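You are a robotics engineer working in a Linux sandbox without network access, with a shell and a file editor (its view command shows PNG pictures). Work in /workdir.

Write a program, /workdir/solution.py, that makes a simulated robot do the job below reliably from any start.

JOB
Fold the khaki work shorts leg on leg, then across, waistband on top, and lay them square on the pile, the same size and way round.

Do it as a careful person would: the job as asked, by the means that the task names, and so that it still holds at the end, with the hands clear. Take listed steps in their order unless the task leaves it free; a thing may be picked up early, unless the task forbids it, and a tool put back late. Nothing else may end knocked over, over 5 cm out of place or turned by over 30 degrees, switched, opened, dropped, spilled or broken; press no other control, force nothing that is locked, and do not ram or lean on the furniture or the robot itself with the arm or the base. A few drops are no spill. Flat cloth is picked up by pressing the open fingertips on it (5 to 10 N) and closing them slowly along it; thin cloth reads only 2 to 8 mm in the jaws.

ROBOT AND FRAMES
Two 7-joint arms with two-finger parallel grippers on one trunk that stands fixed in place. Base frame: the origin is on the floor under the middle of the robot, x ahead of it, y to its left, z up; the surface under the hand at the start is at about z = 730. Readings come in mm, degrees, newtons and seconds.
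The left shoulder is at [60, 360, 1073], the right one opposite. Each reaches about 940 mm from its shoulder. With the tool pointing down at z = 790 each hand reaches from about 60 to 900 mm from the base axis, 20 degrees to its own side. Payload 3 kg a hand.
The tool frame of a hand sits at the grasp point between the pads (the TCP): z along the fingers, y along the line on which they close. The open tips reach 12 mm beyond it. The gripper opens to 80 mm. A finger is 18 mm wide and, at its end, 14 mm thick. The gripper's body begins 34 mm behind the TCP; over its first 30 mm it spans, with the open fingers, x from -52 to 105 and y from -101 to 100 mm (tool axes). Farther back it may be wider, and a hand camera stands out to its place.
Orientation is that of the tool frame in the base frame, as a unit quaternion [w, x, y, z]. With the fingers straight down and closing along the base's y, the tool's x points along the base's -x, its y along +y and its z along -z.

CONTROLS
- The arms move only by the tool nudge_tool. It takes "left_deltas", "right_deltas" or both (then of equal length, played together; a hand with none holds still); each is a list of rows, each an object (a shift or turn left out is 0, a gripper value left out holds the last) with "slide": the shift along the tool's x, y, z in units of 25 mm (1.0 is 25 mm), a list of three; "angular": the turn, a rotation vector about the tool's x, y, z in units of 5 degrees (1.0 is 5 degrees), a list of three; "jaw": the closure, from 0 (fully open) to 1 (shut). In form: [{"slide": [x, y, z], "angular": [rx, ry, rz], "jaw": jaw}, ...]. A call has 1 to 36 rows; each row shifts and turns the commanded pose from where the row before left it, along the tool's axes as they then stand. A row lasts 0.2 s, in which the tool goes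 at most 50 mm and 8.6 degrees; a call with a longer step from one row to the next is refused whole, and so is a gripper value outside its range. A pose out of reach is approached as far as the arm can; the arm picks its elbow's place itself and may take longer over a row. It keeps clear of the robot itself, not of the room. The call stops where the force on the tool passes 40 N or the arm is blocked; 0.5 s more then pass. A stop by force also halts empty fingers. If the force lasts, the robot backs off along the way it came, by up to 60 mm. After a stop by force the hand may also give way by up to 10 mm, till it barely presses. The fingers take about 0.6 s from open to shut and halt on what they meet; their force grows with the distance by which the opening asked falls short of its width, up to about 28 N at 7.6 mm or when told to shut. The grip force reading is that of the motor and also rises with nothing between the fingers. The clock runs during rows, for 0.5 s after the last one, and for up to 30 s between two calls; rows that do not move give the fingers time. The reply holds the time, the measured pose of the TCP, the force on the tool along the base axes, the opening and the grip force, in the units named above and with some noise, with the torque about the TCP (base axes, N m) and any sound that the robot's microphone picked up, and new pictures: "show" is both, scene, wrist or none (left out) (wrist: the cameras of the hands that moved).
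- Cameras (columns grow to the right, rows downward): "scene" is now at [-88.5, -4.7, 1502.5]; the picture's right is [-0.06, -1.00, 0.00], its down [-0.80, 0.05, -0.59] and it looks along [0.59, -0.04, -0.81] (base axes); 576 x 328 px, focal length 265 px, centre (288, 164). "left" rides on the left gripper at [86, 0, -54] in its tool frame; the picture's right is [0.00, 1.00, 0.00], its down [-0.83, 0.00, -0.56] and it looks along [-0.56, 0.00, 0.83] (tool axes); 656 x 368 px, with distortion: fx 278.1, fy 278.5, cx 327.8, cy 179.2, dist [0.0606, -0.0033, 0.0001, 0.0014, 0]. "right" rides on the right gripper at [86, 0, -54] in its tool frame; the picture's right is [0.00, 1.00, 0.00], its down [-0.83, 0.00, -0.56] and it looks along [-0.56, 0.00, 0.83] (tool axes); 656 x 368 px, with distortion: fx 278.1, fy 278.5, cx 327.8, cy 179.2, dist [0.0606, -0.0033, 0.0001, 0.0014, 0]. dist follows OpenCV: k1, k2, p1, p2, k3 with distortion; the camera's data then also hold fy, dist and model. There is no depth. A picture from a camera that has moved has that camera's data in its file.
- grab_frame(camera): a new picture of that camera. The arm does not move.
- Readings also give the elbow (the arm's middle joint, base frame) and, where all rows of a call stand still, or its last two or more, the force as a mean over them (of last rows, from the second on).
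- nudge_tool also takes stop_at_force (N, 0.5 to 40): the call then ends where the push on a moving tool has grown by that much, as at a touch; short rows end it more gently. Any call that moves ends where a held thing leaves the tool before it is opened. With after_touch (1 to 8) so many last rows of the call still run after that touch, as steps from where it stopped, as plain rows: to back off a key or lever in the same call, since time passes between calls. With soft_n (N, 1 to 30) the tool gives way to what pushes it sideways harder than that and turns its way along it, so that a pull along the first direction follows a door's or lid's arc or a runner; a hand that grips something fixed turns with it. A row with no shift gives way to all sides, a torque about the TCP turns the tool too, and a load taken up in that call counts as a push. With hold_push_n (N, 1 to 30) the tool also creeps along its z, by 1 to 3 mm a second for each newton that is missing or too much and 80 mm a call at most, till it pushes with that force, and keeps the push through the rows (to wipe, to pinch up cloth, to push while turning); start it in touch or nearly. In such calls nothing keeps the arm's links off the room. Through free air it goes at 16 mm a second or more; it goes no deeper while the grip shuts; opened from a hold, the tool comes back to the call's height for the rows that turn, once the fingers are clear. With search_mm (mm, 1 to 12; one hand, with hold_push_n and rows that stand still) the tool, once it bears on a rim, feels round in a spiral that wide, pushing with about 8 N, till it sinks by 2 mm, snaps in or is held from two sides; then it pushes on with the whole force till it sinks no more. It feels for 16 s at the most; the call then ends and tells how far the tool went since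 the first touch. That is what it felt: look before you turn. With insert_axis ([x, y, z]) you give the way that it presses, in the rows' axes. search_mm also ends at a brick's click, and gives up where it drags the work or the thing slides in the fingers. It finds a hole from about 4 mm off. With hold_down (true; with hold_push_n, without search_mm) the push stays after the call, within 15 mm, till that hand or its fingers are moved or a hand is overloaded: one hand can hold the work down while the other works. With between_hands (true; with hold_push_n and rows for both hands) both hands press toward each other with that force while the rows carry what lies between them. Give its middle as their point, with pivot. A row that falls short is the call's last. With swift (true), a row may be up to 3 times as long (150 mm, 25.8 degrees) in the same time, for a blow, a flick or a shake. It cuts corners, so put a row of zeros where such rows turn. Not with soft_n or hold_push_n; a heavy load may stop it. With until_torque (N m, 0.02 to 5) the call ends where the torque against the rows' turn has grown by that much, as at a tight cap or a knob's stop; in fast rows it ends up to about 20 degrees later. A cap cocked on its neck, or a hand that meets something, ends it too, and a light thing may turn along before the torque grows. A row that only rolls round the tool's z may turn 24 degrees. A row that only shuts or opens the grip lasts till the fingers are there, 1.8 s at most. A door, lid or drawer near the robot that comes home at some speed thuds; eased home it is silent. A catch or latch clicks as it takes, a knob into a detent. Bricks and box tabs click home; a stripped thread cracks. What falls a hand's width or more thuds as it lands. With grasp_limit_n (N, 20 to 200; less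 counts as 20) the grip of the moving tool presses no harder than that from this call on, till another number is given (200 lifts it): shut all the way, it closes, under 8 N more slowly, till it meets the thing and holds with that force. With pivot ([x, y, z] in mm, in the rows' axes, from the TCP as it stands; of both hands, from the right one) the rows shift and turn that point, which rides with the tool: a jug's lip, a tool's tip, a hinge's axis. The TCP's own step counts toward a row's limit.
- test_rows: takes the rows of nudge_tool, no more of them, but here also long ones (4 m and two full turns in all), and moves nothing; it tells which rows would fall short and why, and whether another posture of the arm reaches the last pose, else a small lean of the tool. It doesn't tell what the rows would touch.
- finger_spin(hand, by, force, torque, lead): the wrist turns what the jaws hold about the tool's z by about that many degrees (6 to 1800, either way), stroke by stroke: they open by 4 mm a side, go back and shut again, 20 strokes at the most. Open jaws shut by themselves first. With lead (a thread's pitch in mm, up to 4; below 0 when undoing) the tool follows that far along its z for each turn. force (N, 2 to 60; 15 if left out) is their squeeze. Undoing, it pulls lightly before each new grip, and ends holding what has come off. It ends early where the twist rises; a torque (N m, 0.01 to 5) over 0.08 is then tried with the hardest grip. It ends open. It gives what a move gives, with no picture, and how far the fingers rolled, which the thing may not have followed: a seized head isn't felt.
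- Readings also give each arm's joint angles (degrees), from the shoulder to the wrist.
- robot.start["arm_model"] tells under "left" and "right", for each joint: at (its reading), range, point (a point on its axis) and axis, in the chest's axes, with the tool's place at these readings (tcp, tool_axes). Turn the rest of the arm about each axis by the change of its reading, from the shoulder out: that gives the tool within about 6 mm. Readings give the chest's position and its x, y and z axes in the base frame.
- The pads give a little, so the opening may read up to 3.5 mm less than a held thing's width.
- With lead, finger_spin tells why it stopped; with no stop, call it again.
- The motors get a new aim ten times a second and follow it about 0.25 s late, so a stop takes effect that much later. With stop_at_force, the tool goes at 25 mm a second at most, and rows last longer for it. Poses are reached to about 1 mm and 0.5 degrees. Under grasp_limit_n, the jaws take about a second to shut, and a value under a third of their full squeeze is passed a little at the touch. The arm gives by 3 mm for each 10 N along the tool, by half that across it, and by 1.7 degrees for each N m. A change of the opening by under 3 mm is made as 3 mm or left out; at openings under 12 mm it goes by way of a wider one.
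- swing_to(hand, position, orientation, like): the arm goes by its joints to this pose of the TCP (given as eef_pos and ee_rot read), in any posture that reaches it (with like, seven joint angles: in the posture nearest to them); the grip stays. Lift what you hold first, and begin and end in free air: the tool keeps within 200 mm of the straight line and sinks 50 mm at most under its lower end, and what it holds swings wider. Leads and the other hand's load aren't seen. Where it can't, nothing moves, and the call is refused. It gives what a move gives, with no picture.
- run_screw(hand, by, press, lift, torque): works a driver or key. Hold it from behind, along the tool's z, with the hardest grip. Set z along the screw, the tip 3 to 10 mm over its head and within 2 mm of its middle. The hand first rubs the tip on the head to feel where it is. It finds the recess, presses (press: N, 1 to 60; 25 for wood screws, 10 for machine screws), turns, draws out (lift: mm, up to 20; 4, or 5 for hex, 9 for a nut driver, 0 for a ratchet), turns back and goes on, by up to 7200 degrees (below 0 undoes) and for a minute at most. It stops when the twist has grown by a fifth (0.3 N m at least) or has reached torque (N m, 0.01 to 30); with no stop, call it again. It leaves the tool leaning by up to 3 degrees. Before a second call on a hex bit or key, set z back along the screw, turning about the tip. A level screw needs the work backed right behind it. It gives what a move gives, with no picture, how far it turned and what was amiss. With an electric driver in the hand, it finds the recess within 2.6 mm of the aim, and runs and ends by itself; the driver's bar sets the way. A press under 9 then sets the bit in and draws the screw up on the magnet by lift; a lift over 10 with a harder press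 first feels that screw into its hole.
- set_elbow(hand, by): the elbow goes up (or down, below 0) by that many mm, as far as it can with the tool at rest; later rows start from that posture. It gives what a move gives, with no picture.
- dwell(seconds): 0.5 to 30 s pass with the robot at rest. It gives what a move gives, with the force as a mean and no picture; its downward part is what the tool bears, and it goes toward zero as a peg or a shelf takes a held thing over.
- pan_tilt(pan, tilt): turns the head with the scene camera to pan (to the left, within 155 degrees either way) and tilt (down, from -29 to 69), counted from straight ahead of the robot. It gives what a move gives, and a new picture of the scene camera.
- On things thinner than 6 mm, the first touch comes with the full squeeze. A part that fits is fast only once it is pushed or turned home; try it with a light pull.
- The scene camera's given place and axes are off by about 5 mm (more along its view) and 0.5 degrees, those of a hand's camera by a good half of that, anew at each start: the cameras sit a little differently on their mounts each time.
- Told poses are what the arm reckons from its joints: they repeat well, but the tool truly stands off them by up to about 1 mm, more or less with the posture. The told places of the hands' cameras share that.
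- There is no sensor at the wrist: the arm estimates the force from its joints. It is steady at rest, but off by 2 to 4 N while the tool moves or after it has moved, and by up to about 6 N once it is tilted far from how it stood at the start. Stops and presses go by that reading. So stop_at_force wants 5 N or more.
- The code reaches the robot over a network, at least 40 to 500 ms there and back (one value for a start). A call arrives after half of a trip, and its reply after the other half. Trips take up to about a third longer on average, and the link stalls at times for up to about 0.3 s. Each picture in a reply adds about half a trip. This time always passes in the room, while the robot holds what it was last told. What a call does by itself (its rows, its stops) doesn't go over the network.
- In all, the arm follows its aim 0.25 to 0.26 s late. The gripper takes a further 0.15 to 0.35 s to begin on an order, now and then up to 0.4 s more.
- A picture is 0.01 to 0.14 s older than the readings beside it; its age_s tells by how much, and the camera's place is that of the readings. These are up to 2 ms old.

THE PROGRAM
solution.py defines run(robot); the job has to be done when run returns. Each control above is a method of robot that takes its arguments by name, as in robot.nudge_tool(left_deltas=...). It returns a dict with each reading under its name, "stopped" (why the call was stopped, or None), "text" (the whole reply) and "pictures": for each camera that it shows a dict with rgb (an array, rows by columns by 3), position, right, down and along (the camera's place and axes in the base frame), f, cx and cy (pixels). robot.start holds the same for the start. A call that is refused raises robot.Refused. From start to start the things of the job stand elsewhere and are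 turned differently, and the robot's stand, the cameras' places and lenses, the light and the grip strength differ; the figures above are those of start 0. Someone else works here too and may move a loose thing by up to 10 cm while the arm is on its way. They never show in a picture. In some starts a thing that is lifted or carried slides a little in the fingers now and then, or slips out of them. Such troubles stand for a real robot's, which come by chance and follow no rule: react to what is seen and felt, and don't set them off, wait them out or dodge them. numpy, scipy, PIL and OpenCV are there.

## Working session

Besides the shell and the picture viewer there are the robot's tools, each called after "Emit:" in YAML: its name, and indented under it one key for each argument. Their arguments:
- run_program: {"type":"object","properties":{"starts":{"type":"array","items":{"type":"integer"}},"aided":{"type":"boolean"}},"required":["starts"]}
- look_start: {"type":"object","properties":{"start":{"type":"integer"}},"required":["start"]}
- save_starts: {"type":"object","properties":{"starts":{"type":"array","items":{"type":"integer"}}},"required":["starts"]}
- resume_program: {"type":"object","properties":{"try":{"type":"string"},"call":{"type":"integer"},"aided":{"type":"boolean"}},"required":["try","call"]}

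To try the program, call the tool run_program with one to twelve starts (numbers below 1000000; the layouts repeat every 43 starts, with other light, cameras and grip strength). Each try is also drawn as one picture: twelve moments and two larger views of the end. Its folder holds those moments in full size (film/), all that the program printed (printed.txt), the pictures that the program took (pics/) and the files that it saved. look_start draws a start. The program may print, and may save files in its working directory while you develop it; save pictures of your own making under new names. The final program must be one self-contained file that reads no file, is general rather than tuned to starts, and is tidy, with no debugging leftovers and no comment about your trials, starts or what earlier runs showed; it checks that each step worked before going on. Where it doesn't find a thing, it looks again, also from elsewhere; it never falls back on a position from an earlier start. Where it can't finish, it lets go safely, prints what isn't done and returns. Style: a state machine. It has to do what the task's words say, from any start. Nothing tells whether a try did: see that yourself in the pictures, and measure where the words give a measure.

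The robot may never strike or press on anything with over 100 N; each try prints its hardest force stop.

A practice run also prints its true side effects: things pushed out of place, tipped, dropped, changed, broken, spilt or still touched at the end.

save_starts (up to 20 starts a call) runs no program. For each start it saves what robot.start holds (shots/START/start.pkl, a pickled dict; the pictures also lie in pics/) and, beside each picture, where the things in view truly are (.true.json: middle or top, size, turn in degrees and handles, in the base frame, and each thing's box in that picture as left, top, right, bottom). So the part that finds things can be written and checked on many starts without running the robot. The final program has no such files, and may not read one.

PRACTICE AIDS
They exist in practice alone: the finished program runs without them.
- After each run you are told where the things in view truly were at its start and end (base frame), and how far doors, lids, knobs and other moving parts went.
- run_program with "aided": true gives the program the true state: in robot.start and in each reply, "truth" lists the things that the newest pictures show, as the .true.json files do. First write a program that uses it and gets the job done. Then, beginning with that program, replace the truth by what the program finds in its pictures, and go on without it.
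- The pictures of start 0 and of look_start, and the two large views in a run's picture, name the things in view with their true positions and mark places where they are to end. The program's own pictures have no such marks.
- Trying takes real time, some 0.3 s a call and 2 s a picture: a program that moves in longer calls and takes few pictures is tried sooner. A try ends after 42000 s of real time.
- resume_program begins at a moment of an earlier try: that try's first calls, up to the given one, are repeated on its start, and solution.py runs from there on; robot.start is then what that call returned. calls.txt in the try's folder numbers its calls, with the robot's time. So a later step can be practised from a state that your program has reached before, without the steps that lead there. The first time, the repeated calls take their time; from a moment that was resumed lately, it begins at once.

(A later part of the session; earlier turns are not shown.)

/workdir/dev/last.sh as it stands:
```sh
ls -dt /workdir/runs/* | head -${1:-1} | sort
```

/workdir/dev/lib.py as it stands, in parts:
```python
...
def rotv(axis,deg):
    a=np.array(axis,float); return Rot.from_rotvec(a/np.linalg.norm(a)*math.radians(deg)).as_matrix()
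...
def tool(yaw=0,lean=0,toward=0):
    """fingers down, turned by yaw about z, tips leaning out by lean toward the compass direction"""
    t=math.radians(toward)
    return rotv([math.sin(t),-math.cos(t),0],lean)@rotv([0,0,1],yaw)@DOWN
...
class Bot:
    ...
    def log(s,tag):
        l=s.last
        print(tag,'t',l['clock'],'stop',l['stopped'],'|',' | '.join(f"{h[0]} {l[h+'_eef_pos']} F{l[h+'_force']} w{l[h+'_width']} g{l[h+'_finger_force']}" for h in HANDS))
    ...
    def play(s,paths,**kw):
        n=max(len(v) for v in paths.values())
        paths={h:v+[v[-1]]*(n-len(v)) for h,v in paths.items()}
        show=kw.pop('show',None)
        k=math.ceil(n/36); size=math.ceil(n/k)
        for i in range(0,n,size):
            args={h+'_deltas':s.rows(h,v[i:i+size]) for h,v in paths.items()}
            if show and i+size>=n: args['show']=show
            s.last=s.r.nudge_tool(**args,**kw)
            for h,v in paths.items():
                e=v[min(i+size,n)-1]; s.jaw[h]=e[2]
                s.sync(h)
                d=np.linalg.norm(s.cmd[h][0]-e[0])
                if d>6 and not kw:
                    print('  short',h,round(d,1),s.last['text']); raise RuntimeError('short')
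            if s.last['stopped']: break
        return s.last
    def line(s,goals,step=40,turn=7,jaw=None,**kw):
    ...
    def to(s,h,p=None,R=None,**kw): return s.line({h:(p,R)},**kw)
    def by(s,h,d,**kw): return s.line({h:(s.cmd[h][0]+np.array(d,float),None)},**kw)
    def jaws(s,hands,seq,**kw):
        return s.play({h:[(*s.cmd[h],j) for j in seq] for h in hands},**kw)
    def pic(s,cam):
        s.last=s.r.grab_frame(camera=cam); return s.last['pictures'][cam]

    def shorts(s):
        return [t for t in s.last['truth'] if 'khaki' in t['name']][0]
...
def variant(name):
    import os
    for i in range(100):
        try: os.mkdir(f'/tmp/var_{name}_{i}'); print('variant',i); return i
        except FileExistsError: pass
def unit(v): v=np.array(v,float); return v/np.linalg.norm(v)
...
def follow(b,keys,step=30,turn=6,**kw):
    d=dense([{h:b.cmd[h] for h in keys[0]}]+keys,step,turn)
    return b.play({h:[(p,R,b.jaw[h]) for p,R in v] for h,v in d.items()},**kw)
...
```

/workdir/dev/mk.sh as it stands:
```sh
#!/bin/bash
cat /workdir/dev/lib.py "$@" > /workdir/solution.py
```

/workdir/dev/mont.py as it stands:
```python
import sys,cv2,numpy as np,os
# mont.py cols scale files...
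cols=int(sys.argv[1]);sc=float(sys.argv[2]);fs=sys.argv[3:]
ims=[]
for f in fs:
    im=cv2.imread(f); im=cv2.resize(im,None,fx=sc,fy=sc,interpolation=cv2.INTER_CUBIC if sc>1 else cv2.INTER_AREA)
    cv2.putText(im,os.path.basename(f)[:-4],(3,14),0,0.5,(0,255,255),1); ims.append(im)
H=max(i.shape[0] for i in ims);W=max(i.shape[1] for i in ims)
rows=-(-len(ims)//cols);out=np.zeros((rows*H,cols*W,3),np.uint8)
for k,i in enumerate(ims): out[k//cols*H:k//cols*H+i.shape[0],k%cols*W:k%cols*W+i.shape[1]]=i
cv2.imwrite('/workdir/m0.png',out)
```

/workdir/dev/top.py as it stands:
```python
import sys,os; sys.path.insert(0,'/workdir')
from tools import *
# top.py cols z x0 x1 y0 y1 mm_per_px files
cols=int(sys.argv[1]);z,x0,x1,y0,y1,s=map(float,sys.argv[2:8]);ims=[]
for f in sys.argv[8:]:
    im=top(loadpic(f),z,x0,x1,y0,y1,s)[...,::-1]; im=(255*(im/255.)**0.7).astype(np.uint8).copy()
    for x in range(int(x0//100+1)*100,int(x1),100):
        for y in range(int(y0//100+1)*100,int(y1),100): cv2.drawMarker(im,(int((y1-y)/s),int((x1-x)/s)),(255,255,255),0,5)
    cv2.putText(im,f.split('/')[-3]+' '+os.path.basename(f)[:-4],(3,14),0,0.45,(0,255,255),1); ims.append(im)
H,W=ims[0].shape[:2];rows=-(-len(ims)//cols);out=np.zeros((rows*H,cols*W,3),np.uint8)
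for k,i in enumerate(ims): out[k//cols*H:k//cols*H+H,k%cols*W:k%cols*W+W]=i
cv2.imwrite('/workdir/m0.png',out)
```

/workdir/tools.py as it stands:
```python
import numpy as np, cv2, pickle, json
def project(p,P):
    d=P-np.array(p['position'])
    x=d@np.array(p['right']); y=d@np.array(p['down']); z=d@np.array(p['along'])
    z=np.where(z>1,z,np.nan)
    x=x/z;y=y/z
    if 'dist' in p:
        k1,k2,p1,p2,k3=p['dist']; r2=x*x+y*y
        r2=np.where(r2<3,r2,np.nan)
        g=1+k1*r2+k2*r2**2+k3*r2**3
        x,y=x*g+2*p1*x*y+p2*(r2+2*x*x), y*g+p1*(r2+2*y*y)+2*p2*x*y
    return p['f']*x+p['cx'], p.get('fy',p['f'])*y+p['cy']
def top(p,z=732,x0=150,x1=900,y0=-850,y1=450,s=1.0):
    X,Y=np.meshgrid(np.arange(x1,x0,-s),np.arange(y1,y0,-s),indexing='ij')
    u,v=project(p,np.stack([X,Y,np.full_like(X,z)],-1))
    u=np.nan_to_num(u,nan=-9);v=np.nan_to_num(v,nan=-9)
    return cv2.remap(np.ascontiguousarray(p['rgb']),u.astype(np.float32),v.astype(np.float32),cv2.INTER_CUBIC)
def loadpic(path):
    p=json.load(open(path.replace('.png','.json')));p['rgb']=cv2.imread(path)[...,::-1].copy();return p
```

Emit:
resume_program:
  try: "010_start13"
  call: 26
  aided: true

```text
start 13: the program ran to its end; ended at 95 s after 10 calls; force stops 0; side effects: none; picture: runs/012_start13/film.png
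truly, at the start (base frame, mm): khaki work shorts middle [528.0, 119.0, 733.0], its own corners (two of the hem, then the upper outer ends) [[266.0, 416.0, 736.0], [316.0, -216.0, 736.0], [785.0, -60.0, 737.0], [753.0, 332.0, 741.0]], the middle of its top edge [769.0, 138.0, 732.0], 100% lying open; folded grey shorts middle [552.0, -502.0, 754.0], turned -74.0 degrees; folded blue shorts middle [543.0, -494.0, 738.0], turned -77.0 degrees
truly, at the end (base frame, mm): khaki work shorts middle [495.0, -409.0, 765.0], its own corners (two of the hem, then the upper outer ends) [[589.0, -535.0, 763.0], [608.0, -535.0, 770.0], [661.0, -406.0, 765.0], [654.0, -441.0, 780.0]], the middle of its top edge [618.0, -258.0, 756.0], 31% lying open; folded grey shorts middle [552.0, -502.0, 754.0], turned -74.0 degrees; folded blue shorts middle [543.0, -494.0, 738.0], turned -77.0 degrees
variant 1
touch t 82.9 stop None | l [560.4, 329.6, 1003.4] F[1.6, -1.2, -0.3] w79.8 g0.1 | r [576.2, -541.0, 780.0] F[-1.6, 0.5, 6.8] w60.0 g0.2
pinch t 85.7 stop None | l [560.3, 329.8, 1003.4] F[1.4, -0.9, 0.3] w79.8 g0.0 | r [575.6, -539.4, 779.5] F[-2.3, 2.1, 6.3] w0.0 g16.7
lift t 87.0 stop None | l [560.5, 329.4, 1003.3] F[1.9, -1.1, 0.1] w79.8 g0.1 | r [578.2, -551.7, 791.5] F[-0.4, -0.8, -2.1] w0.0 g16.8
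drag t 89.5 stop None | l [560.5, 329.5, 1003.3] F[2.0, -1.2, 0.3] w79.8 g0.1 | r [601.9, -637.4, 790.1] F[0.1, 1.0, -0.8] w0.0 g16.7
   T {'name': 'khaki work shorts', 'centre': [495.0, -409.0, 765.0], 'corners': [[359.0, -310.0, 746.0], [421.0, -573.0, 786.0], [608.0, -535.0, 770.0], [617.0, -249.0, 739.0]], 'top_z': 805.0, 'own_corners': [[589.0, -535.0, 763.0], [608.0, -535.0, 770.0], [661.0, -406.0, 765.0], [654.0, -441.0, 780.0]], 'lies_open': 0.31, 'neck': [618.0, -258.0, 756.0]}
   T {'name': 'folded grey shorts', 'centre': [552.0, -502.0, 754.0], 'size': [317.0, 278.0, 16.0], 'yaw': -74.0, 'tilt': 0, 'foot_top_z': [746.0, 762.0]}
   T {'name': 'folded blue shorts', 'centre': [543.0, -494.0, 738.0], 'size': [317.0, 278.0, 16.0], 'yaw': -77.0, 'tilt': 0, 'foot_top_z': [727.0, 748.0]}
```

Emit:
resume_program:
  try: "010_start13"
  call: 26
  aided: true

```text
start 13: the program ran to its end; ended at 95 s after 10 calls; force stops 0; side effects: none; picture: runs/013_start13/film.png
truly, at the start (base frame, mm): khaki work shorts middle [528.0, 119.0, 733.0], its own corners (two of the hem, then the upper outer ends) [[266.0, 416.0, 736.0], [316.0, -216.0, 736.0], [785.0, -60.0, 737.0], [753.0, 332.0, 741.0]], the middle of its top edge [769.0, 138.0, 732.0], 100% lying open; folded grey shorts middle [552.0, -502.0, 754.0], turned -74.0 degrees; folded blue shorts middle [543.0, -494.0, 738.0], turned -77.0 degrees
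truly, at the end (base frame, mm): khaki work shorts middle [507.0, -450.0, 773.0], its own corners (two of the hem, then the upper outer ends) [[590.0, -537.0, 763.0], [614.0, -545.0, 766.0], [675.0, -464.0, 764.0], [669.0, -523.0, 773.0]], the middle of its top edge [634.0, -341.0, 782.0], 28% lying open; folded grey shorts middle [552.0, -502.0, 754.0], turned -74.0 degrees; folded blue shorts middle [543.0, -494.0, 738.0], turned -77.0 degrees
variant 2
touch t 82.3 stop None | l [560.4, 329.5, 1003.4] F[-0.5, -0.3, 1.0] w79.8 g0.1 | r [536.5, -492.2, 783.1] F[-1.7, -0.7, 5.7] w80.0 g0.1
pinch t 86.7 stop None | l [560.3, 329.7, 1003.4] F[-0.2, 0.0, 0.6] w79.8 g0.2 | r [536.5, -490.7, 783.1] F[-3.8, 3.1, 7.5] w7.5 g13.6
lift t 88.0 stop None | l [560.4, 329.4, 1003.4] F[-0.3, 0.4, 0.8] w79.8 g0.1 | r [537.5, -502.8, 791.7] F[-0.1, 2.9, -2.2] w6.4 g11.4
drag t 89.6 stop None | l [560.4, 329.6, 1003.4] F[-0.5, 0.2, 0.4] w79.8 g0.0 | r [552.0, -549.6, 790.1] F[-1.3, 2.3, 0.6] w6.4 g11.3
   T {'name': 'khaki work shorts', 'centre': [507.0, -450.0, 773.0], 'corners': [[393.0, -343.0, 780.0], [434.0, -600.0, 786.0], [669.0, -530.0, 766.0], [626.0, -315.0, 777.0]], 'top_z': 819.0, 'own_corners': [[590.0, -537.0, 763.0], [614.0, -545.0, 766.0], [675.0, -464.0, 764.0], [669.0, -523.0, 773.0]], 'lies_open': 0.28, 'neck': [634.0, -341.0, 782.0]}
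   T {'name': 'folded grey shorts', 'centre': [552.0, -502.0, 754.0], 'size': [317.0, 278.0, 16.0], 'yaw': -74.0, 'tilt': 0, 'foot_top_z': [746.0, 762.0]}
   T {'name': 'folded blue shorts', 'centre': [543.0, -494.0, 738.0], 'size': [317.0, 278.0, 16.0], 'yaw': -77.0, 'tilt': 0, 'foot_top_z': [727.0, 748.0]}
```

```bash
cd /workdir; python3 dev/top.py 4 770 300 750 -750 -220 1.15 $(for R in $(dev/last.sh 4); do ls $R/pics/*_scene.png | tail -1; done)  $(for R in $(dev/last.sh 4); do ls $R/pics/*_right.png | tail -1; done)
```

```text
(no output)
```

View /workdir/m0.png

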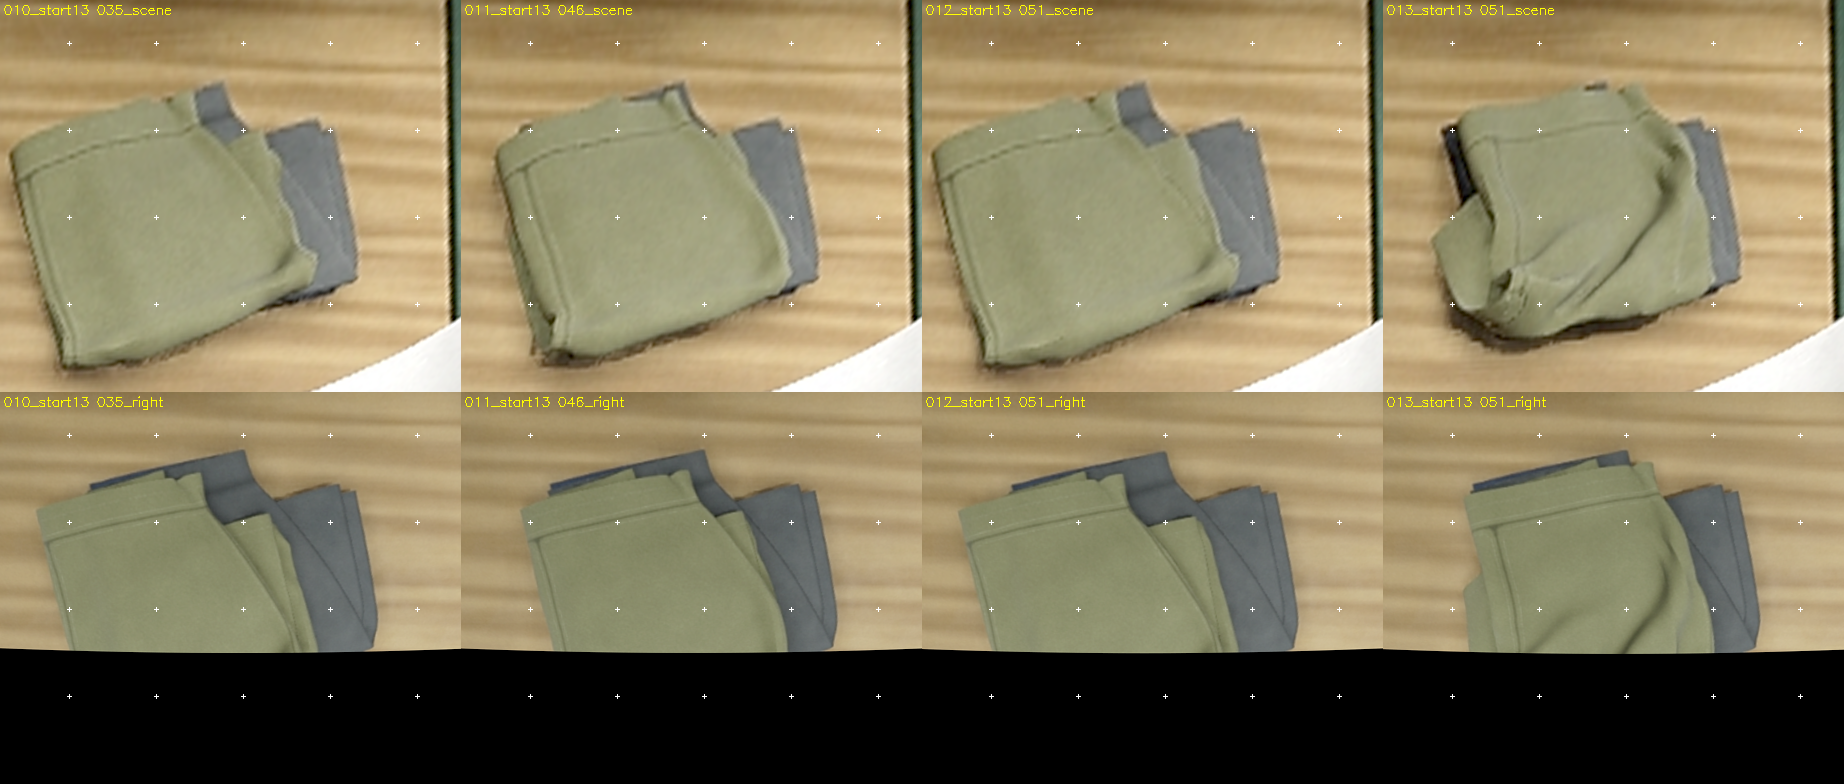

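```bash
cd /workdir; cat > dev/e8.py <<'E'

def run(robot):
    b=Bot(robot)
    def piles():
        b.pic('scene'); T={t['name']:t for t in b.last['truth'] if 'folded' in t['name']}
        print('   ',[(k[7:11],t['centre'],t['yaw'],t['tilt']) for k,t in T.items()]); return T
    T=piles(); g=T['folded grey shorts']; c=np.array(g['centre'][:2]); yaw=g['yaw']+90
    R=tool(yaw+90)
    b.to('right',[*c,850],R); b.to('right',[*c,781])
    b.jaws(['right'],[0]*10,hold_push_n=6); b.log('touch')
    b.to('right',b.cmd['right'][0]+[-10,40,0],step=6,hold_push_n=6); b.log('drag'); piles()
    b.jaws(['right'],[0]*6,hold_push_n=15); b.log('touch')
    b.to('right',b.cmd['right'][0]+[-10,40,0],step=6,hold_push_n=15); b.log('drag'); piles()
    b.by('right',[0,0,80]); T=piles()
    g=T['folded blue shorts']; c=np.array(g['centre'][:2]); yaw=g['yaw']+90
    a=np.array([math.cos(math.radians(yaw)),math.sin(math.radians(yaw))]); n=np.array([-a[1],a[0]])
    P=c-n*190-a*20; R=tool(yaw+90,15,yaw+90)
    b.to('right',[*P,850],R); b.to('right',[*P,749],show='wrist'); b.log('side')
    for k in range(1,4):
        b.to('right',[*(P+n*k*30),749],step=8); b.log('push'); piles()
    b.to('right',[*(P+n*70),749],show='wrist'); b.by('right',[0,0,110]); T=piles()
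    g=T['folded blue shorts']; c=np.array(g['centre'][:2]); yaw=g['yaw']+90
    a=np.array([math.cos(math.radians(yaw)),math.sin(math.radians(yaw))]); n=np.array([-a[1],a[0]])
    P=c+n*185; R=tool(yaw+90,30,yaw-90)
    b.to('right',[*P,860],R); b.to('right',[*P,750],show='wrist'); b.log('side')
    for k in range(1,4):
        b.to('right',[*(P-n*k*45),750],step=8); b.log('push'); piles()
    b.to('right',[*(P-n*115),750],show='wrist'); b.by('right',[0,0,110],show='both'); T=piles()
E
dev/mk.sh dev/e8.py
```

```text
(no output)
```

Emit:
run_program:
  starts: [3]
  aided: true

```text
start 3: the program crashed; ended at 16 s after 10 calls; force stops 0; side effects: none; picture: runs/014_start3/film.png
truly, at the start (base frame, mm): khaki work shorts middle [533.0, -80.0, 733.0], its own corners (two of the hem, then the upper outer ends) [[279.0, 224.0, 737.0], [312.0, -409.0, 736.0], [785.0, -265.0, 737.0], [763.0, 127.0, 741.0]], the middle of its top edge [775.0, -67.0, 732.0], 100% lying open; folded grey shorts middle [584.0, -673.0, 754.0], turned -93.0 degrees; folded blue shorts middle [575.0, -669.0, 738.0], turned -96.0 degrees
truly, at the end (base frame, mm): khaki work shorts middle [533.0, -80.0, 733.0], its own corners (two of the hem, then the upper outer ends) [[279.0, 224.0, 737.0], [312.0, -409.0, 736.0], [785.0, -265.0, 737.0], [763.0, 127.0, 741.0]], the middle of its top edge [775.0, -67.0, 732.0], 100% lying open; folded grey shorts middle [579.0, -627.0, 754.0], turned -93.0 degrees; folded blue shorts middle [570.0, -627.0, 738.0], turned -96.0 degrees
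', [584.0, -673.0, 754.0], -93.0, 0), ('blue', [575.0, -669.0, 738.0], -96.0, 0)]
touch t 7.5 stop None | l [549.8, 137.2, 977.1] F[-0.5, -0.1, 0.1] w79.9 g0.1 | r [583.1, -673.0, 772.9] F[-1.7, 1.3, 6.5] w79.9 g0.0
drag t 9.7 stop None | l [549.8, 137.2, 977.1] F[-0.4, 0.0, 0.0] w79.9 g0.0 | r [573.8, -634.7, 772.4] F[-0.6, -6.2, 8.2] w79.9 g0.1
    [('grey', [583.0, -661.0, 753.0], -94.0, 0), ('blue', [575.0, -659.0, 738.0], -96.0, 0)]
touch t 12.0 stop None | l [549.6, 137.3, 977.2] F[-0.5, -0.1, -0.2] w79.9 g0.0 | r [573.8, -634.6, 771.9] F[-3.2, -4.4, 14.3] w79.9 g0.1
drag t 14.1 stop None | l [549.8, 137.2, 977.1] F[-0.2, -0.3, -0.1] w79.9 g0.0 | r [565.2, -595.3, 772.3] F[0.9, -6.6, 12.6] w79.7 g0.1
    [('grey', [579.0, -627.0, 753.0], -93.0, 0), ('blue', [570.0, -627.0, 738.0], -96.0, 0)]
  short right 7.6 clock: 15.6
left_eef_pos: [550.2, 136.9, 976.9]
left_ee_rot: [0.001, 0.001, 1.0, 0.001]
left_force: [0.3, -0.8, 0.0]
left_wrist_torque: [0.05, 0.04, -0.06]
left_width: 79.9
left_finger_force: 0.2
left_joint angles: [19.8, 5.1, 4.8, 127.1, -0.7, 47.8, 24.9]
left_elbow: [160.9, 316.0, 1380.0]
right_eef_pos: [563.4, -593.5, 845.1]
right_ee_rot: [0.001, -0.688, 0.725, 0.0]
right_force: [0.4, -0.2, -0.4]
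right_wrist_torque: [-0.02, 0.11, 0.01]
right_width: 79.9
right_finger_force: 0.1
right_joint angles: [-21.5, 21.9, -3.2, 126.4, 2.4, 31.8, -113.5]
right_elbow: [239.1, -435.9, 1335.1]
right joints allow a turn about the tool's z of: [270.0, -140.0]
chest position: [0.2, -0.4, 1073.1]
chest axes: [[1.0, 0.0, -0.0002], [0.0, 1.0, 0.0002], [0.0002, -0.0002, 1.0]]
head pan, tilt: [-5.6, 52.9]
Traceback (most recent call last):
  File "solution.py", line 116, in run
    b.by('right',[0,0,80]); T=piles()
    ~~~~^^^^^^^^^^^^^^^^^^
  File "solution.py", line 64, in by
    def by(s,h,d,**kw): return s.line({h:(s.cmd[h][0]+np.array(d,float),None)},**kw)
                               ~~~~~~^^^^^^^^^^^^^^^^^^^^^^^^^^^^^^^^^^^^^^^^^^^^^^^
  File "solution.py", line 62, in line
    return s.play(paths,**kw)
           ~~~~~~^^^^^^^^^^^^
  File "solution.py", line 49, in play
    print('  short',h,round(d,1),s.last['text']); raise RuntimeError('short')
                                                  ^^^^^^^^^^^^^^^^^^^^^^^^^^^
RuntimeError: short
```

```bash
cd /workdir; R=$(dev/last.sh); python3 dev/mont.py 3 0.8 $(ls $R/pics/*_right.png | tail -5) $(ls $R/pics/*_scene.png | tail -1)
```

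```text
(no output)
```

View /workdir/m0.png

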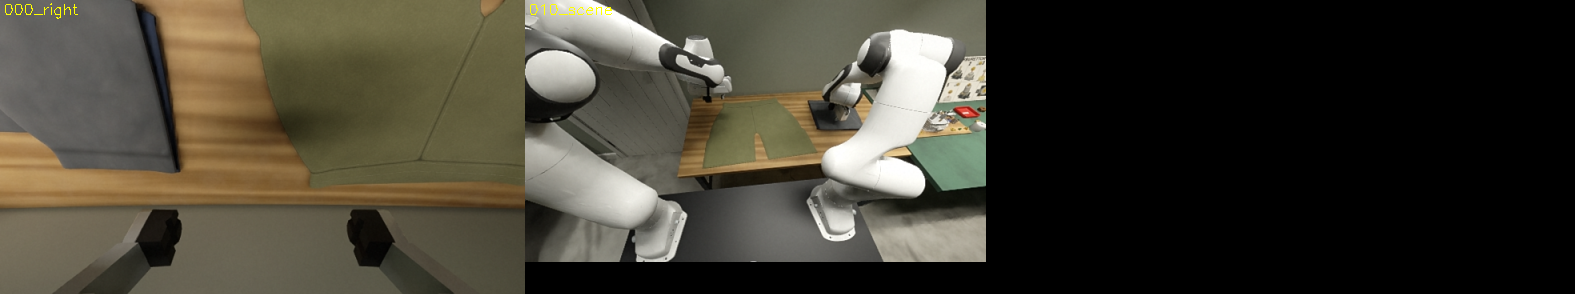

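```bash
cd /workdir; sed -i 's/if d>6 and not kw/if d>12 and not kw/' dev/lib.py; dev/mk.sh dev/e8.py
```

```text
(no output)
```

Emit:
run_program:
  starts: [3]
  aided: true

```text
start 3: the program ran to its end; ended at 45 s after 33 calls; force stops 0; side effects: none; picture: runs/015_start3/film.png
truly, at the start (base frame, mm): khaki work shorts middle [533.0, -80.0, 733.0], its own corners (two of the hem, then the upper outer ends) [[279.0, 224.0, 737.0], [312.0, -409.0, 736.0], [785.0, -265.0, 737.0], [763.0, 127.0, 741.0]], the middle of its top edge [775.0, -67.0, 732.0], 100% lying open; folded grey shorts middle [584.0, -673.0, 754.0], turned -93.0 degrees; folded blue shorts middle [575.0, -669.0, 738.0], turned -96.0 degrees
truly, at the end (base frame, mm): khaki work shorts middle [533.0, -80.0, 733.0], its own corners (two of the hem, then the upper outer ends) [[279.0, 224.0, 736.0], [312.0, -409.0, 736.0], [785.0, -265.0, 737.0], [764.0, 127.0, 740.0]], the middle of its top edge [775.0, -67.0, 732.0], 100% lying open; folded grey shorts middle [572.0, -686.0, 754.0], turned -89.0 degrees; folded blue shorts middle [564.0, -691.0, 738.0], turned -91.0 degrees
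 g0.2
drag t 10.6 stop None | l [549.9, 137.1, 977.0] F[0.8, 0.2, 0.7] w79.9 g0.0 | r [574.8, -633.1, 772.6] F[2.1, -5.5, 5.3] w79.7 g0.0
    [('grey', [583.0, -658.0, 753.0], -93.0, 0), ('blue', [574.0, -657.0, 738.0], -96.0, 0)]
touch t 12.8 stop None | l [549.6, 137.4, 977.2] F[0.8, 0.1, 0.8] w79.9 g0.0 | r [574.8, -632.6, 771.9] F[-2.5, -4.0, 15.6] w79.9 g0.2
drag t 14.9 stop None | l [549.7, 137.3, 977.1] F[1.0, 0.1, 0.6] w79.9 g0.0 | r [566.7, -594.3, 772.2] F[1.9, -7.6, 15.5] w79.9 g0.1
    [('grey', [576.0, -622.0, 753.0], -93.0, 0), ('blue', [567.0, -621.0, 738.0], -95.0, 0)]
    [('grey', [576.0, -622.0, 754.0], -93.0, 0), ('blue', [567.0, -621.0, 738.0], -95.0, 0)]
side t 21.6 stop None | l [549.9, 137.0, 977.0] F[0.4, -0.4, -0.4] w79.9 g0.1 | r [529.8, -808.2, 749.4] F[0.4, 0.8, -1.5] w79.9 g0.0
push t 23.2 stop None | l [549.9, 137.0, 977.0] F[0.5, -0.2, -0.4] w79.9 g0.0 | r [532.7, -779.5, 749.5] F[-0.1, -2.5, -1.2] w79.9 g0.1
    [('grey', [576.0, -620.0, 754.0], -93.0, 0), ('blue', [567.0, -620.0, 738.0], -95.0, 0)]
push t 25.2 stop None | l [549.9, 136.9, 977.0] F[0.6, -0.5, -0.3] w79.9 g0.0 | r [536.2, -748.6, 749.2] F[0.4, -3.1, -0.3] w79.9 g0.0
    [('grey', [575.0, -590.0, 754.0], -91.0, 0), ('blue', [567.0, -592.0, 738.0], -94.0, 0)]
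push t 27.1 stop None | l [549.9, 137.0, 977.0] F[0.7, -0.3, -0.3] w79.9 g0.1 | r [538.8, -718.4, 749.1] F[0.0, -2.8, -0.9] w79.9 g0.1
    [('grey', [574.0, -560.0, 754.0], -90.0, 0), ('blue', [566.0, -564.0, 738.0], -92.0, 0)]
    [('grey', [574.0, -560.0, 754.0], -90.0, 0), ('blue', [566.0, -564.0, 738.0], -92.0, 0)]
side t 34.5 stop None | l [549.8, 136.7, 977.1] F[0.3, 0.1, -0.5] w79.9 g0.1 | r [571.9, -380.1, 749.8] F[-1.6, 0.4, 1.8] w79.9 g0.0
push t 36.5 stop None | l [549.9, 136.8, 977.0] F[0.5, 0.1, -0.3] w79.9 g0.2 | r [571.3, -423.2, 750.8] F[-1.8, 4.0, 3.0] w79.9 g0.0
    [('blue', [568.0, -599.0, 738.0], -91.0, 0), ('grey', [576.0, -595.0, 754.0], -89.0, 0)]
push t 38.8 stop None | l [550.0, 136.8, 977.0] F[0.6, 0.1, -0.4] w79.9 g0.0 | r [569.4, -468.7, 751.1] F[0.0, 5.0, 3.8] w79.9 g0.1
    [('blue', [566.0, -645.0, 738.0], -91.0, 0), ('grey', [574.0, -640.0, 754.0], -89.0, 0)]
push t 41.1 stop None | l [549.9, 136.8, 977.0] F[0.6, 0.1, -0.2] w79.9 g0.1 | r [567.4, -514.7, 750.9] F[-1.4, 4.5, 4.9] w79.9 g0.1
    [('blue', [564.0, -691.0, 738.0], -91.0, 0), ('grey', [572.0, -686.0, 754.0], -89.0, 0)]
    [('grey', [572.0, -686.0, 754.0], -89.0, 0), ('blue', [564.0, -691.0, 738.0], -91.0, 0)]
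```

```bash
cd /workdir; R=$(dev/last.sh); python3 dev/mont.py 3 0.8 $(ls $R/pics/*_right.png | tail -5) $(ls $R/pics/*_scene.png | tail -1)
```

```text
(no output)
```

View /workdir/m0.png

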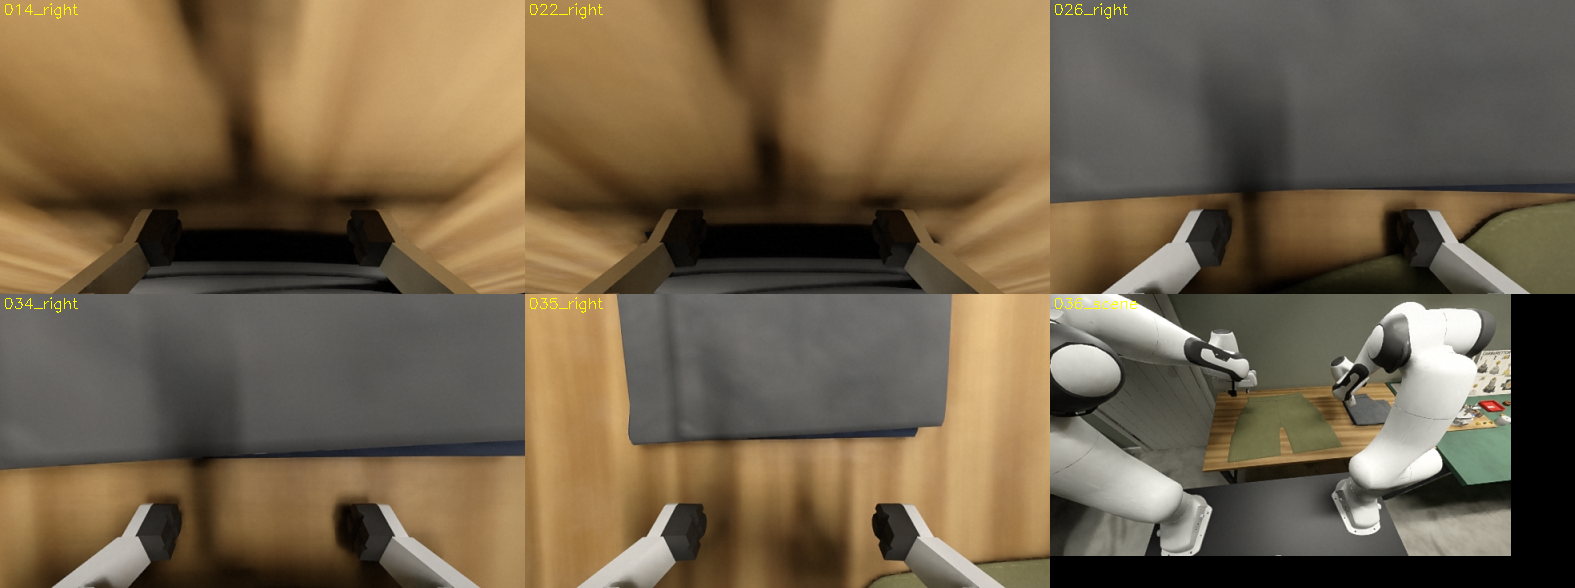

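```bash
cd /workdir; cat runs/007_start13/calls.txt | tr '\n' ';'; cat >> dev/lib.py <<'E'
def view_pose(target,dist,yaw,tilt=6):
    """pose from which the hand camera sees target from about straight above"""
    R=tool(yaw,34-tilt,yaw+180); cam=np.array([target[0],target[1],target[2]+dist])
    return cam-R@np.array([86,0,-54.]),R
def inspect(b,c,dist=360):
    b.line({'left':([560,420,1000],tool()),'right':view_pose([c[0],c[1]-20,740],dist,90)},show='both')
    print('   T',b.shorts())
E
cat > dev/e3b.py <<'E'

def run(robot):
    b=Bot(robot); v=variant('e3b')
    hl,hr,wr,wl=[np.array(c[:2]) for c in [[266.0, 416.0], [316.0, -216.0], [785.0, -60.0], [753.0, 332.0]]]
    a=unit((hl+hr)/2-(wl+wr)/2); n=unit(hl-hr); yaw=math.degrees(math.atan2(n[1],n[0]))-90
    al=40; out=n*math.cos(math.radians(al))+a*math.sin(math.radians(al))
    W=wl+a*22; H=hl-out*12
    out1=-n*math.cos(math.radians(al))+a*math.sin(math.radians(al))
    W1=wr+a*22+n*42; H1=hr-out1*22+n*26
    hw,hh,st,tip=[(110,170,0,0),(110,170,8,20),(90,130,8,0)][v]
    keys=[]
    for t in np.linspace(0,1,13)[1:]:
        c=(1-math.cos(math.pi*t))/2; s=math.sin(math.pi*t); y=yaw+al*(1-2*c); e=st*min(1,4*t)*(1 if t<0.99 else 0.5)
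        T=rotv([*a,0],-tip*c)
        keys.append({'left':(np.r_[W+(W1-W)*c-a*e/2,748+12*t+hw*s],tool(yaw,15,yaw)),'right':(np.r_[H+(H1-H)*c+a*e/2,748+12*t+hh*s],T@tool(y,15*(1-c),y))})
    for k in (keys[:6],keys[6:9],keys[9:11],keys[11:]):
        follow(b,k,show='wrist'); b.log('arc')
    b.jaws(['left','right'],[0.0,0.0])
    b.line({'left':(b.cmd['left'][0]+[25,-15,50],None),'right':(b.cmd['right'][0]+np.r_[out1*25,50],None)})
    b.to('right',[450,-200,900]); inspect(b,(540,-20))
E
dev/mk.sh dev/e3b.py
```

```text
1 2.5 s nudge_tool;2 5.9 s nudge_tool;3 7.4 s nudge_tool;4 9.0 s nudge_tool;5 11.6 s nudge_tool;6 19.3 s nudge_tool;7 22.4 s nudge_tool;8 25.2 s nudge_tool;9 27.8 s nudge_tool;10 30.2 s nudge_tool;11 32.1 s nudge_tool;12 33.4 s nudge_tool;13 36.5 s nudge_tool;
```

Emit:
resume_program:
  try: "007_start13"
  call: 6
  aided: true

```text
start 13: the program ran to its end; ended at 38 s after 8 calls; force stops 0; side effects: none; picture: runs/016_start13/film.png
truly, at the start (base frame, mm): khaki work shorts middle [528.0, 119.0, 733.0], its own corners (two of the hem, then the upper outer ends) [[266.0, 416.0, 736.0], [316.0, -216.0, 736.0], [785.0, -60.0, 737.0], [753.0, 332.0, 741.0]], the middle of its top edge [769.0, 138.0, 732.0], 100% lying open; folded grey shorts middle [552.0, -502.0, 754.0], turned -74.0 degrees; folded blue shorts middle [543.0, -494.0, 738.0], turned -77.0 degrees
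truly, at the end (base frame, mm): khaki work shorts middle [536.0, -9.0, 736.0], its own corners (two of the hem, then the upper outer ends) [[326.0, -184.0, 757.0], [324.0, -204.0, 733.0], [786.0, -37.0, 734.0], [767.0, -38.0, 759.0]], the middle of its top edge [764.0, 144.0, 752.0], 51% lying open
variant 0
arc t 23.9 stop None | l [745.3, 154.8, 861.1] F[-1.2, -1.0, 0.1] w2.9 g16.2 | r [299.7, 116.6, 920.1] F[1.6, 1.1, -1.1] w3.2 g8.6
arc t 26.5 stop None | l [754.8, 31.5, 834.2] F[-2.1, -0.7, 0.0] w2.9 g16.1 | r [319.5, -87.7, 877.5] F[-0.5, 0.9, 0.7] w3.5 g8.5
arc t 28.0 stop None | l [759.1, -14.4, 788.0] F[-0.8, 0.6, 0.1] w2.9 g16.2 | r [325.7, -161.7, 803.4] F[-0.6, 0.4, 0.1] w3.5 g8.4
arc t 29.1 stop None | l [760.0, -19.9, 761.4] F[-1.4, -1.1, 1.2] w2.9 g16.6 | r [327.4, -172.3, 760.9] F[-1.4, 0.5, 1.7] w3.5 g8.0
   T {'name': 'khaki work shorts', 'centre': [536.0, -9.0, 736.0], 'corners': [[294.0, 79.0, 732.0], [324.0, -204.0, 733.0], [786.0, -37.0, 734.0], [765.0, 146.0, 743.0]], 'top_z': 773.0, 'own_corners': [[326.0, -184.0, 757.0], [324.0, -204.0, 733.0], [786.0, -37.0, 734.0], [767.0, -38.0, 759.0]], 'lies_open': 0.51, 'neck': [764.0, 144.0, 752.0]}
```

Emit:
resume_program:
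  try: "007_start13"
  call: 6
  aided: true

```text
start 13: the program ran to its end; ended at 40 s after 8 calls; force stops 0; side effects: none; picture: runs/017_start13/film.png
truly, at the start (base frame, mm): khaki work shorts middle [528.0, 119.0, 733.0], its own corners (two of the hem, then the upper outer ends) [[266.0, 416.0, 736.0], [316.0, -216.0, 736.0], [785.0, -60.0, 737.0], [753.0, 332.0, 741.0]], the middle of its top edge [769.0, 138.0, 732.0], 100% lying open; folded grey shorts middle [552.0, -502.0, 754.0], turned -74.0 degrees; folded blue shorts middle [543.0, -494.0, 738.0], turned -77.0 degrees
truly, at the end (base frame, mm): khaki work shorts middle [537.0, -7.0, 736.0], its own corners (two of the hem, then the upper outer ends) [[316.0, -179.0, 747.0], [324.0, -204.0, 732.0], [785.0, -36.0, 734.0], [768.0, -36.0, 757.0]], the middle of its top edge [765.0, 143.0, 752.0], 51% lying open
variant 1
arc t 23.2 stop None | l [748.8, 154.5, 861.1] F[-1.6, 0.0, -0.3] w2.9 g15.7 | r [296.3, 116.4, 919.8] F[0.5, 2.1, -0.9] w3.2 g8.6
arc t 25.9 stop None | l [759.4, 33.0, 834.6] F[-2.3, -0.8, -1.1] w2.9 g15.6 | r [314.1, -87.5, 877.1] F[0.3, 2.3, 1.0] w3.5 g8.5
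arc t 27.6 stop None | l [763.8, -13.9, 787.8] F[-0.8, 0.2, 0.3] w2.9 g16.9 | r [322.1, -163.1, 803.3] F[-0.8, 0.8, 0.5] w3.5 g8.5
arc t 28.9 stop None | l [761.5, -19.7, 760.4] F[-1.9, -0.9, 1.7] w2.9 g16.0 | r [324.1, -172.1, 759.4] F[1.5, -0.4, 0.2] w3.5 g7.7
   T {'name': 'khaki work shorts', 'centre': [537.0, -7.0, 736.0], 'corners': [[294.0, 79.0, 732.0], [324.0, -204.0, 732.0], [785.0, -36.0, 734.0], [766.0, 146.0, 742.0]], 'top_z': 758.0, 'own_corners': [[316.0, -179.0, 747.0], [324.0, -204.0, 732.0], [785.0, -36.0, 734.0], [768.0, -36.0, 757.0]], 'lies_open': 0.51, 'neck': [765.0, 143.0, 752.0]}
```

Emit:
resume_program:
  try: "007_start13"
  call: 6
  aided: true

```text
start 13: the program ran to its end; ended at 41 s after 8 calls; force stops 0; side effects: none; picture: runs/018_start13/film.png
truly, at the start (base frame, mm): khaki work shorts middle [528.0, 119.0, 733.0], its own corners (two of the hem, then the upper outer ends) [[266.0, 416.0, 736.0], [316.0, -216.0, 736.0], [785.0, -60.0, 737.0], [753.0, 332.0, 741.0]], the middle of its top edge [769.0, 138.0, 732.0], 100% lying open; folded grey shorts middle [552.0, -502.0, 754.0], turned -74.0 degrees; folded blue shorts middle [543.0, -494.0, 738.0], turned -77.0 degrees
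truly, at the end (base frame, mm): khaki work shorts middle [536.0, -8.0, 736.0], its own corners (two of the hem, then the upper outer ends) [[328.0, -167.0, 761.0], [324.0, -204.0, 732.0], [785.0, -36.0, 734.0], [769.0, -36.0, 755.0]], the middle of its top edge [762.0, 148.0, 749.0], 51% lying open
variant 2
arc t 23.8 stop None | l [749.1, 155.9, 841.3] F[-2.0, 0.5, 0.8] w2.9 g16.1 | r [295.9, 116.5, 879.9] F[0.6, 1.5, -0.9] w3.2 g8.6
arc t 27.1 stop None | l [758.8, 31.3, 819.6] F[-2.7, -0.1, -0.1] w2.9 g16.0 | r [314.5, -87.3, 849.6] F[-0.2, 1.7, 0.4] w3.5 g8.6
arc t 28.8 stop None | l [763.1, -14.4, 782.5] F[-3.2, -0.8, -0.4] w2.9 g17.4 | r [321.2, -163.0, 792.1] F[2.9, 0.0, -0.2] w3.5 g9.0
arc t 30.6 stop None | l [761.9, -19.7, 760.0] F[-0.8, -0.9, -0.9] w2.9 g16.5 | r [325.1, -172.3, 760.5] F[1.3, 1.5, 2.1] w3.5 g8.2
   T {'name': 'khaki work shorts', 'centre': [536.0, -8.0, 736.0], 'corners': [[295.0, 78.0, 732.0], [324.0, -204.0, 732.0], [785.0, -36.0, 734.0], [763.0, 148.0, 739.0]], 'top_z': 769.0, 'own_corners': [[328.0, -167.0, 761.0], [324.0, -204.0, 732.0], [785.0, -36.0, 734.0], [769.0, -36.0, 755.0]], 'lies_open': 0.51, 'neck': [762.0, 148.0, 749.0]}
```

```bash
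cd /workdir; python3 dev/top.py 3 738 260 820 -250 180 0.85 $(for R in $(dev/last.sh 3); do ls $R/pics/*_right.png | tail -1; done)
```

```text
(no output)
```

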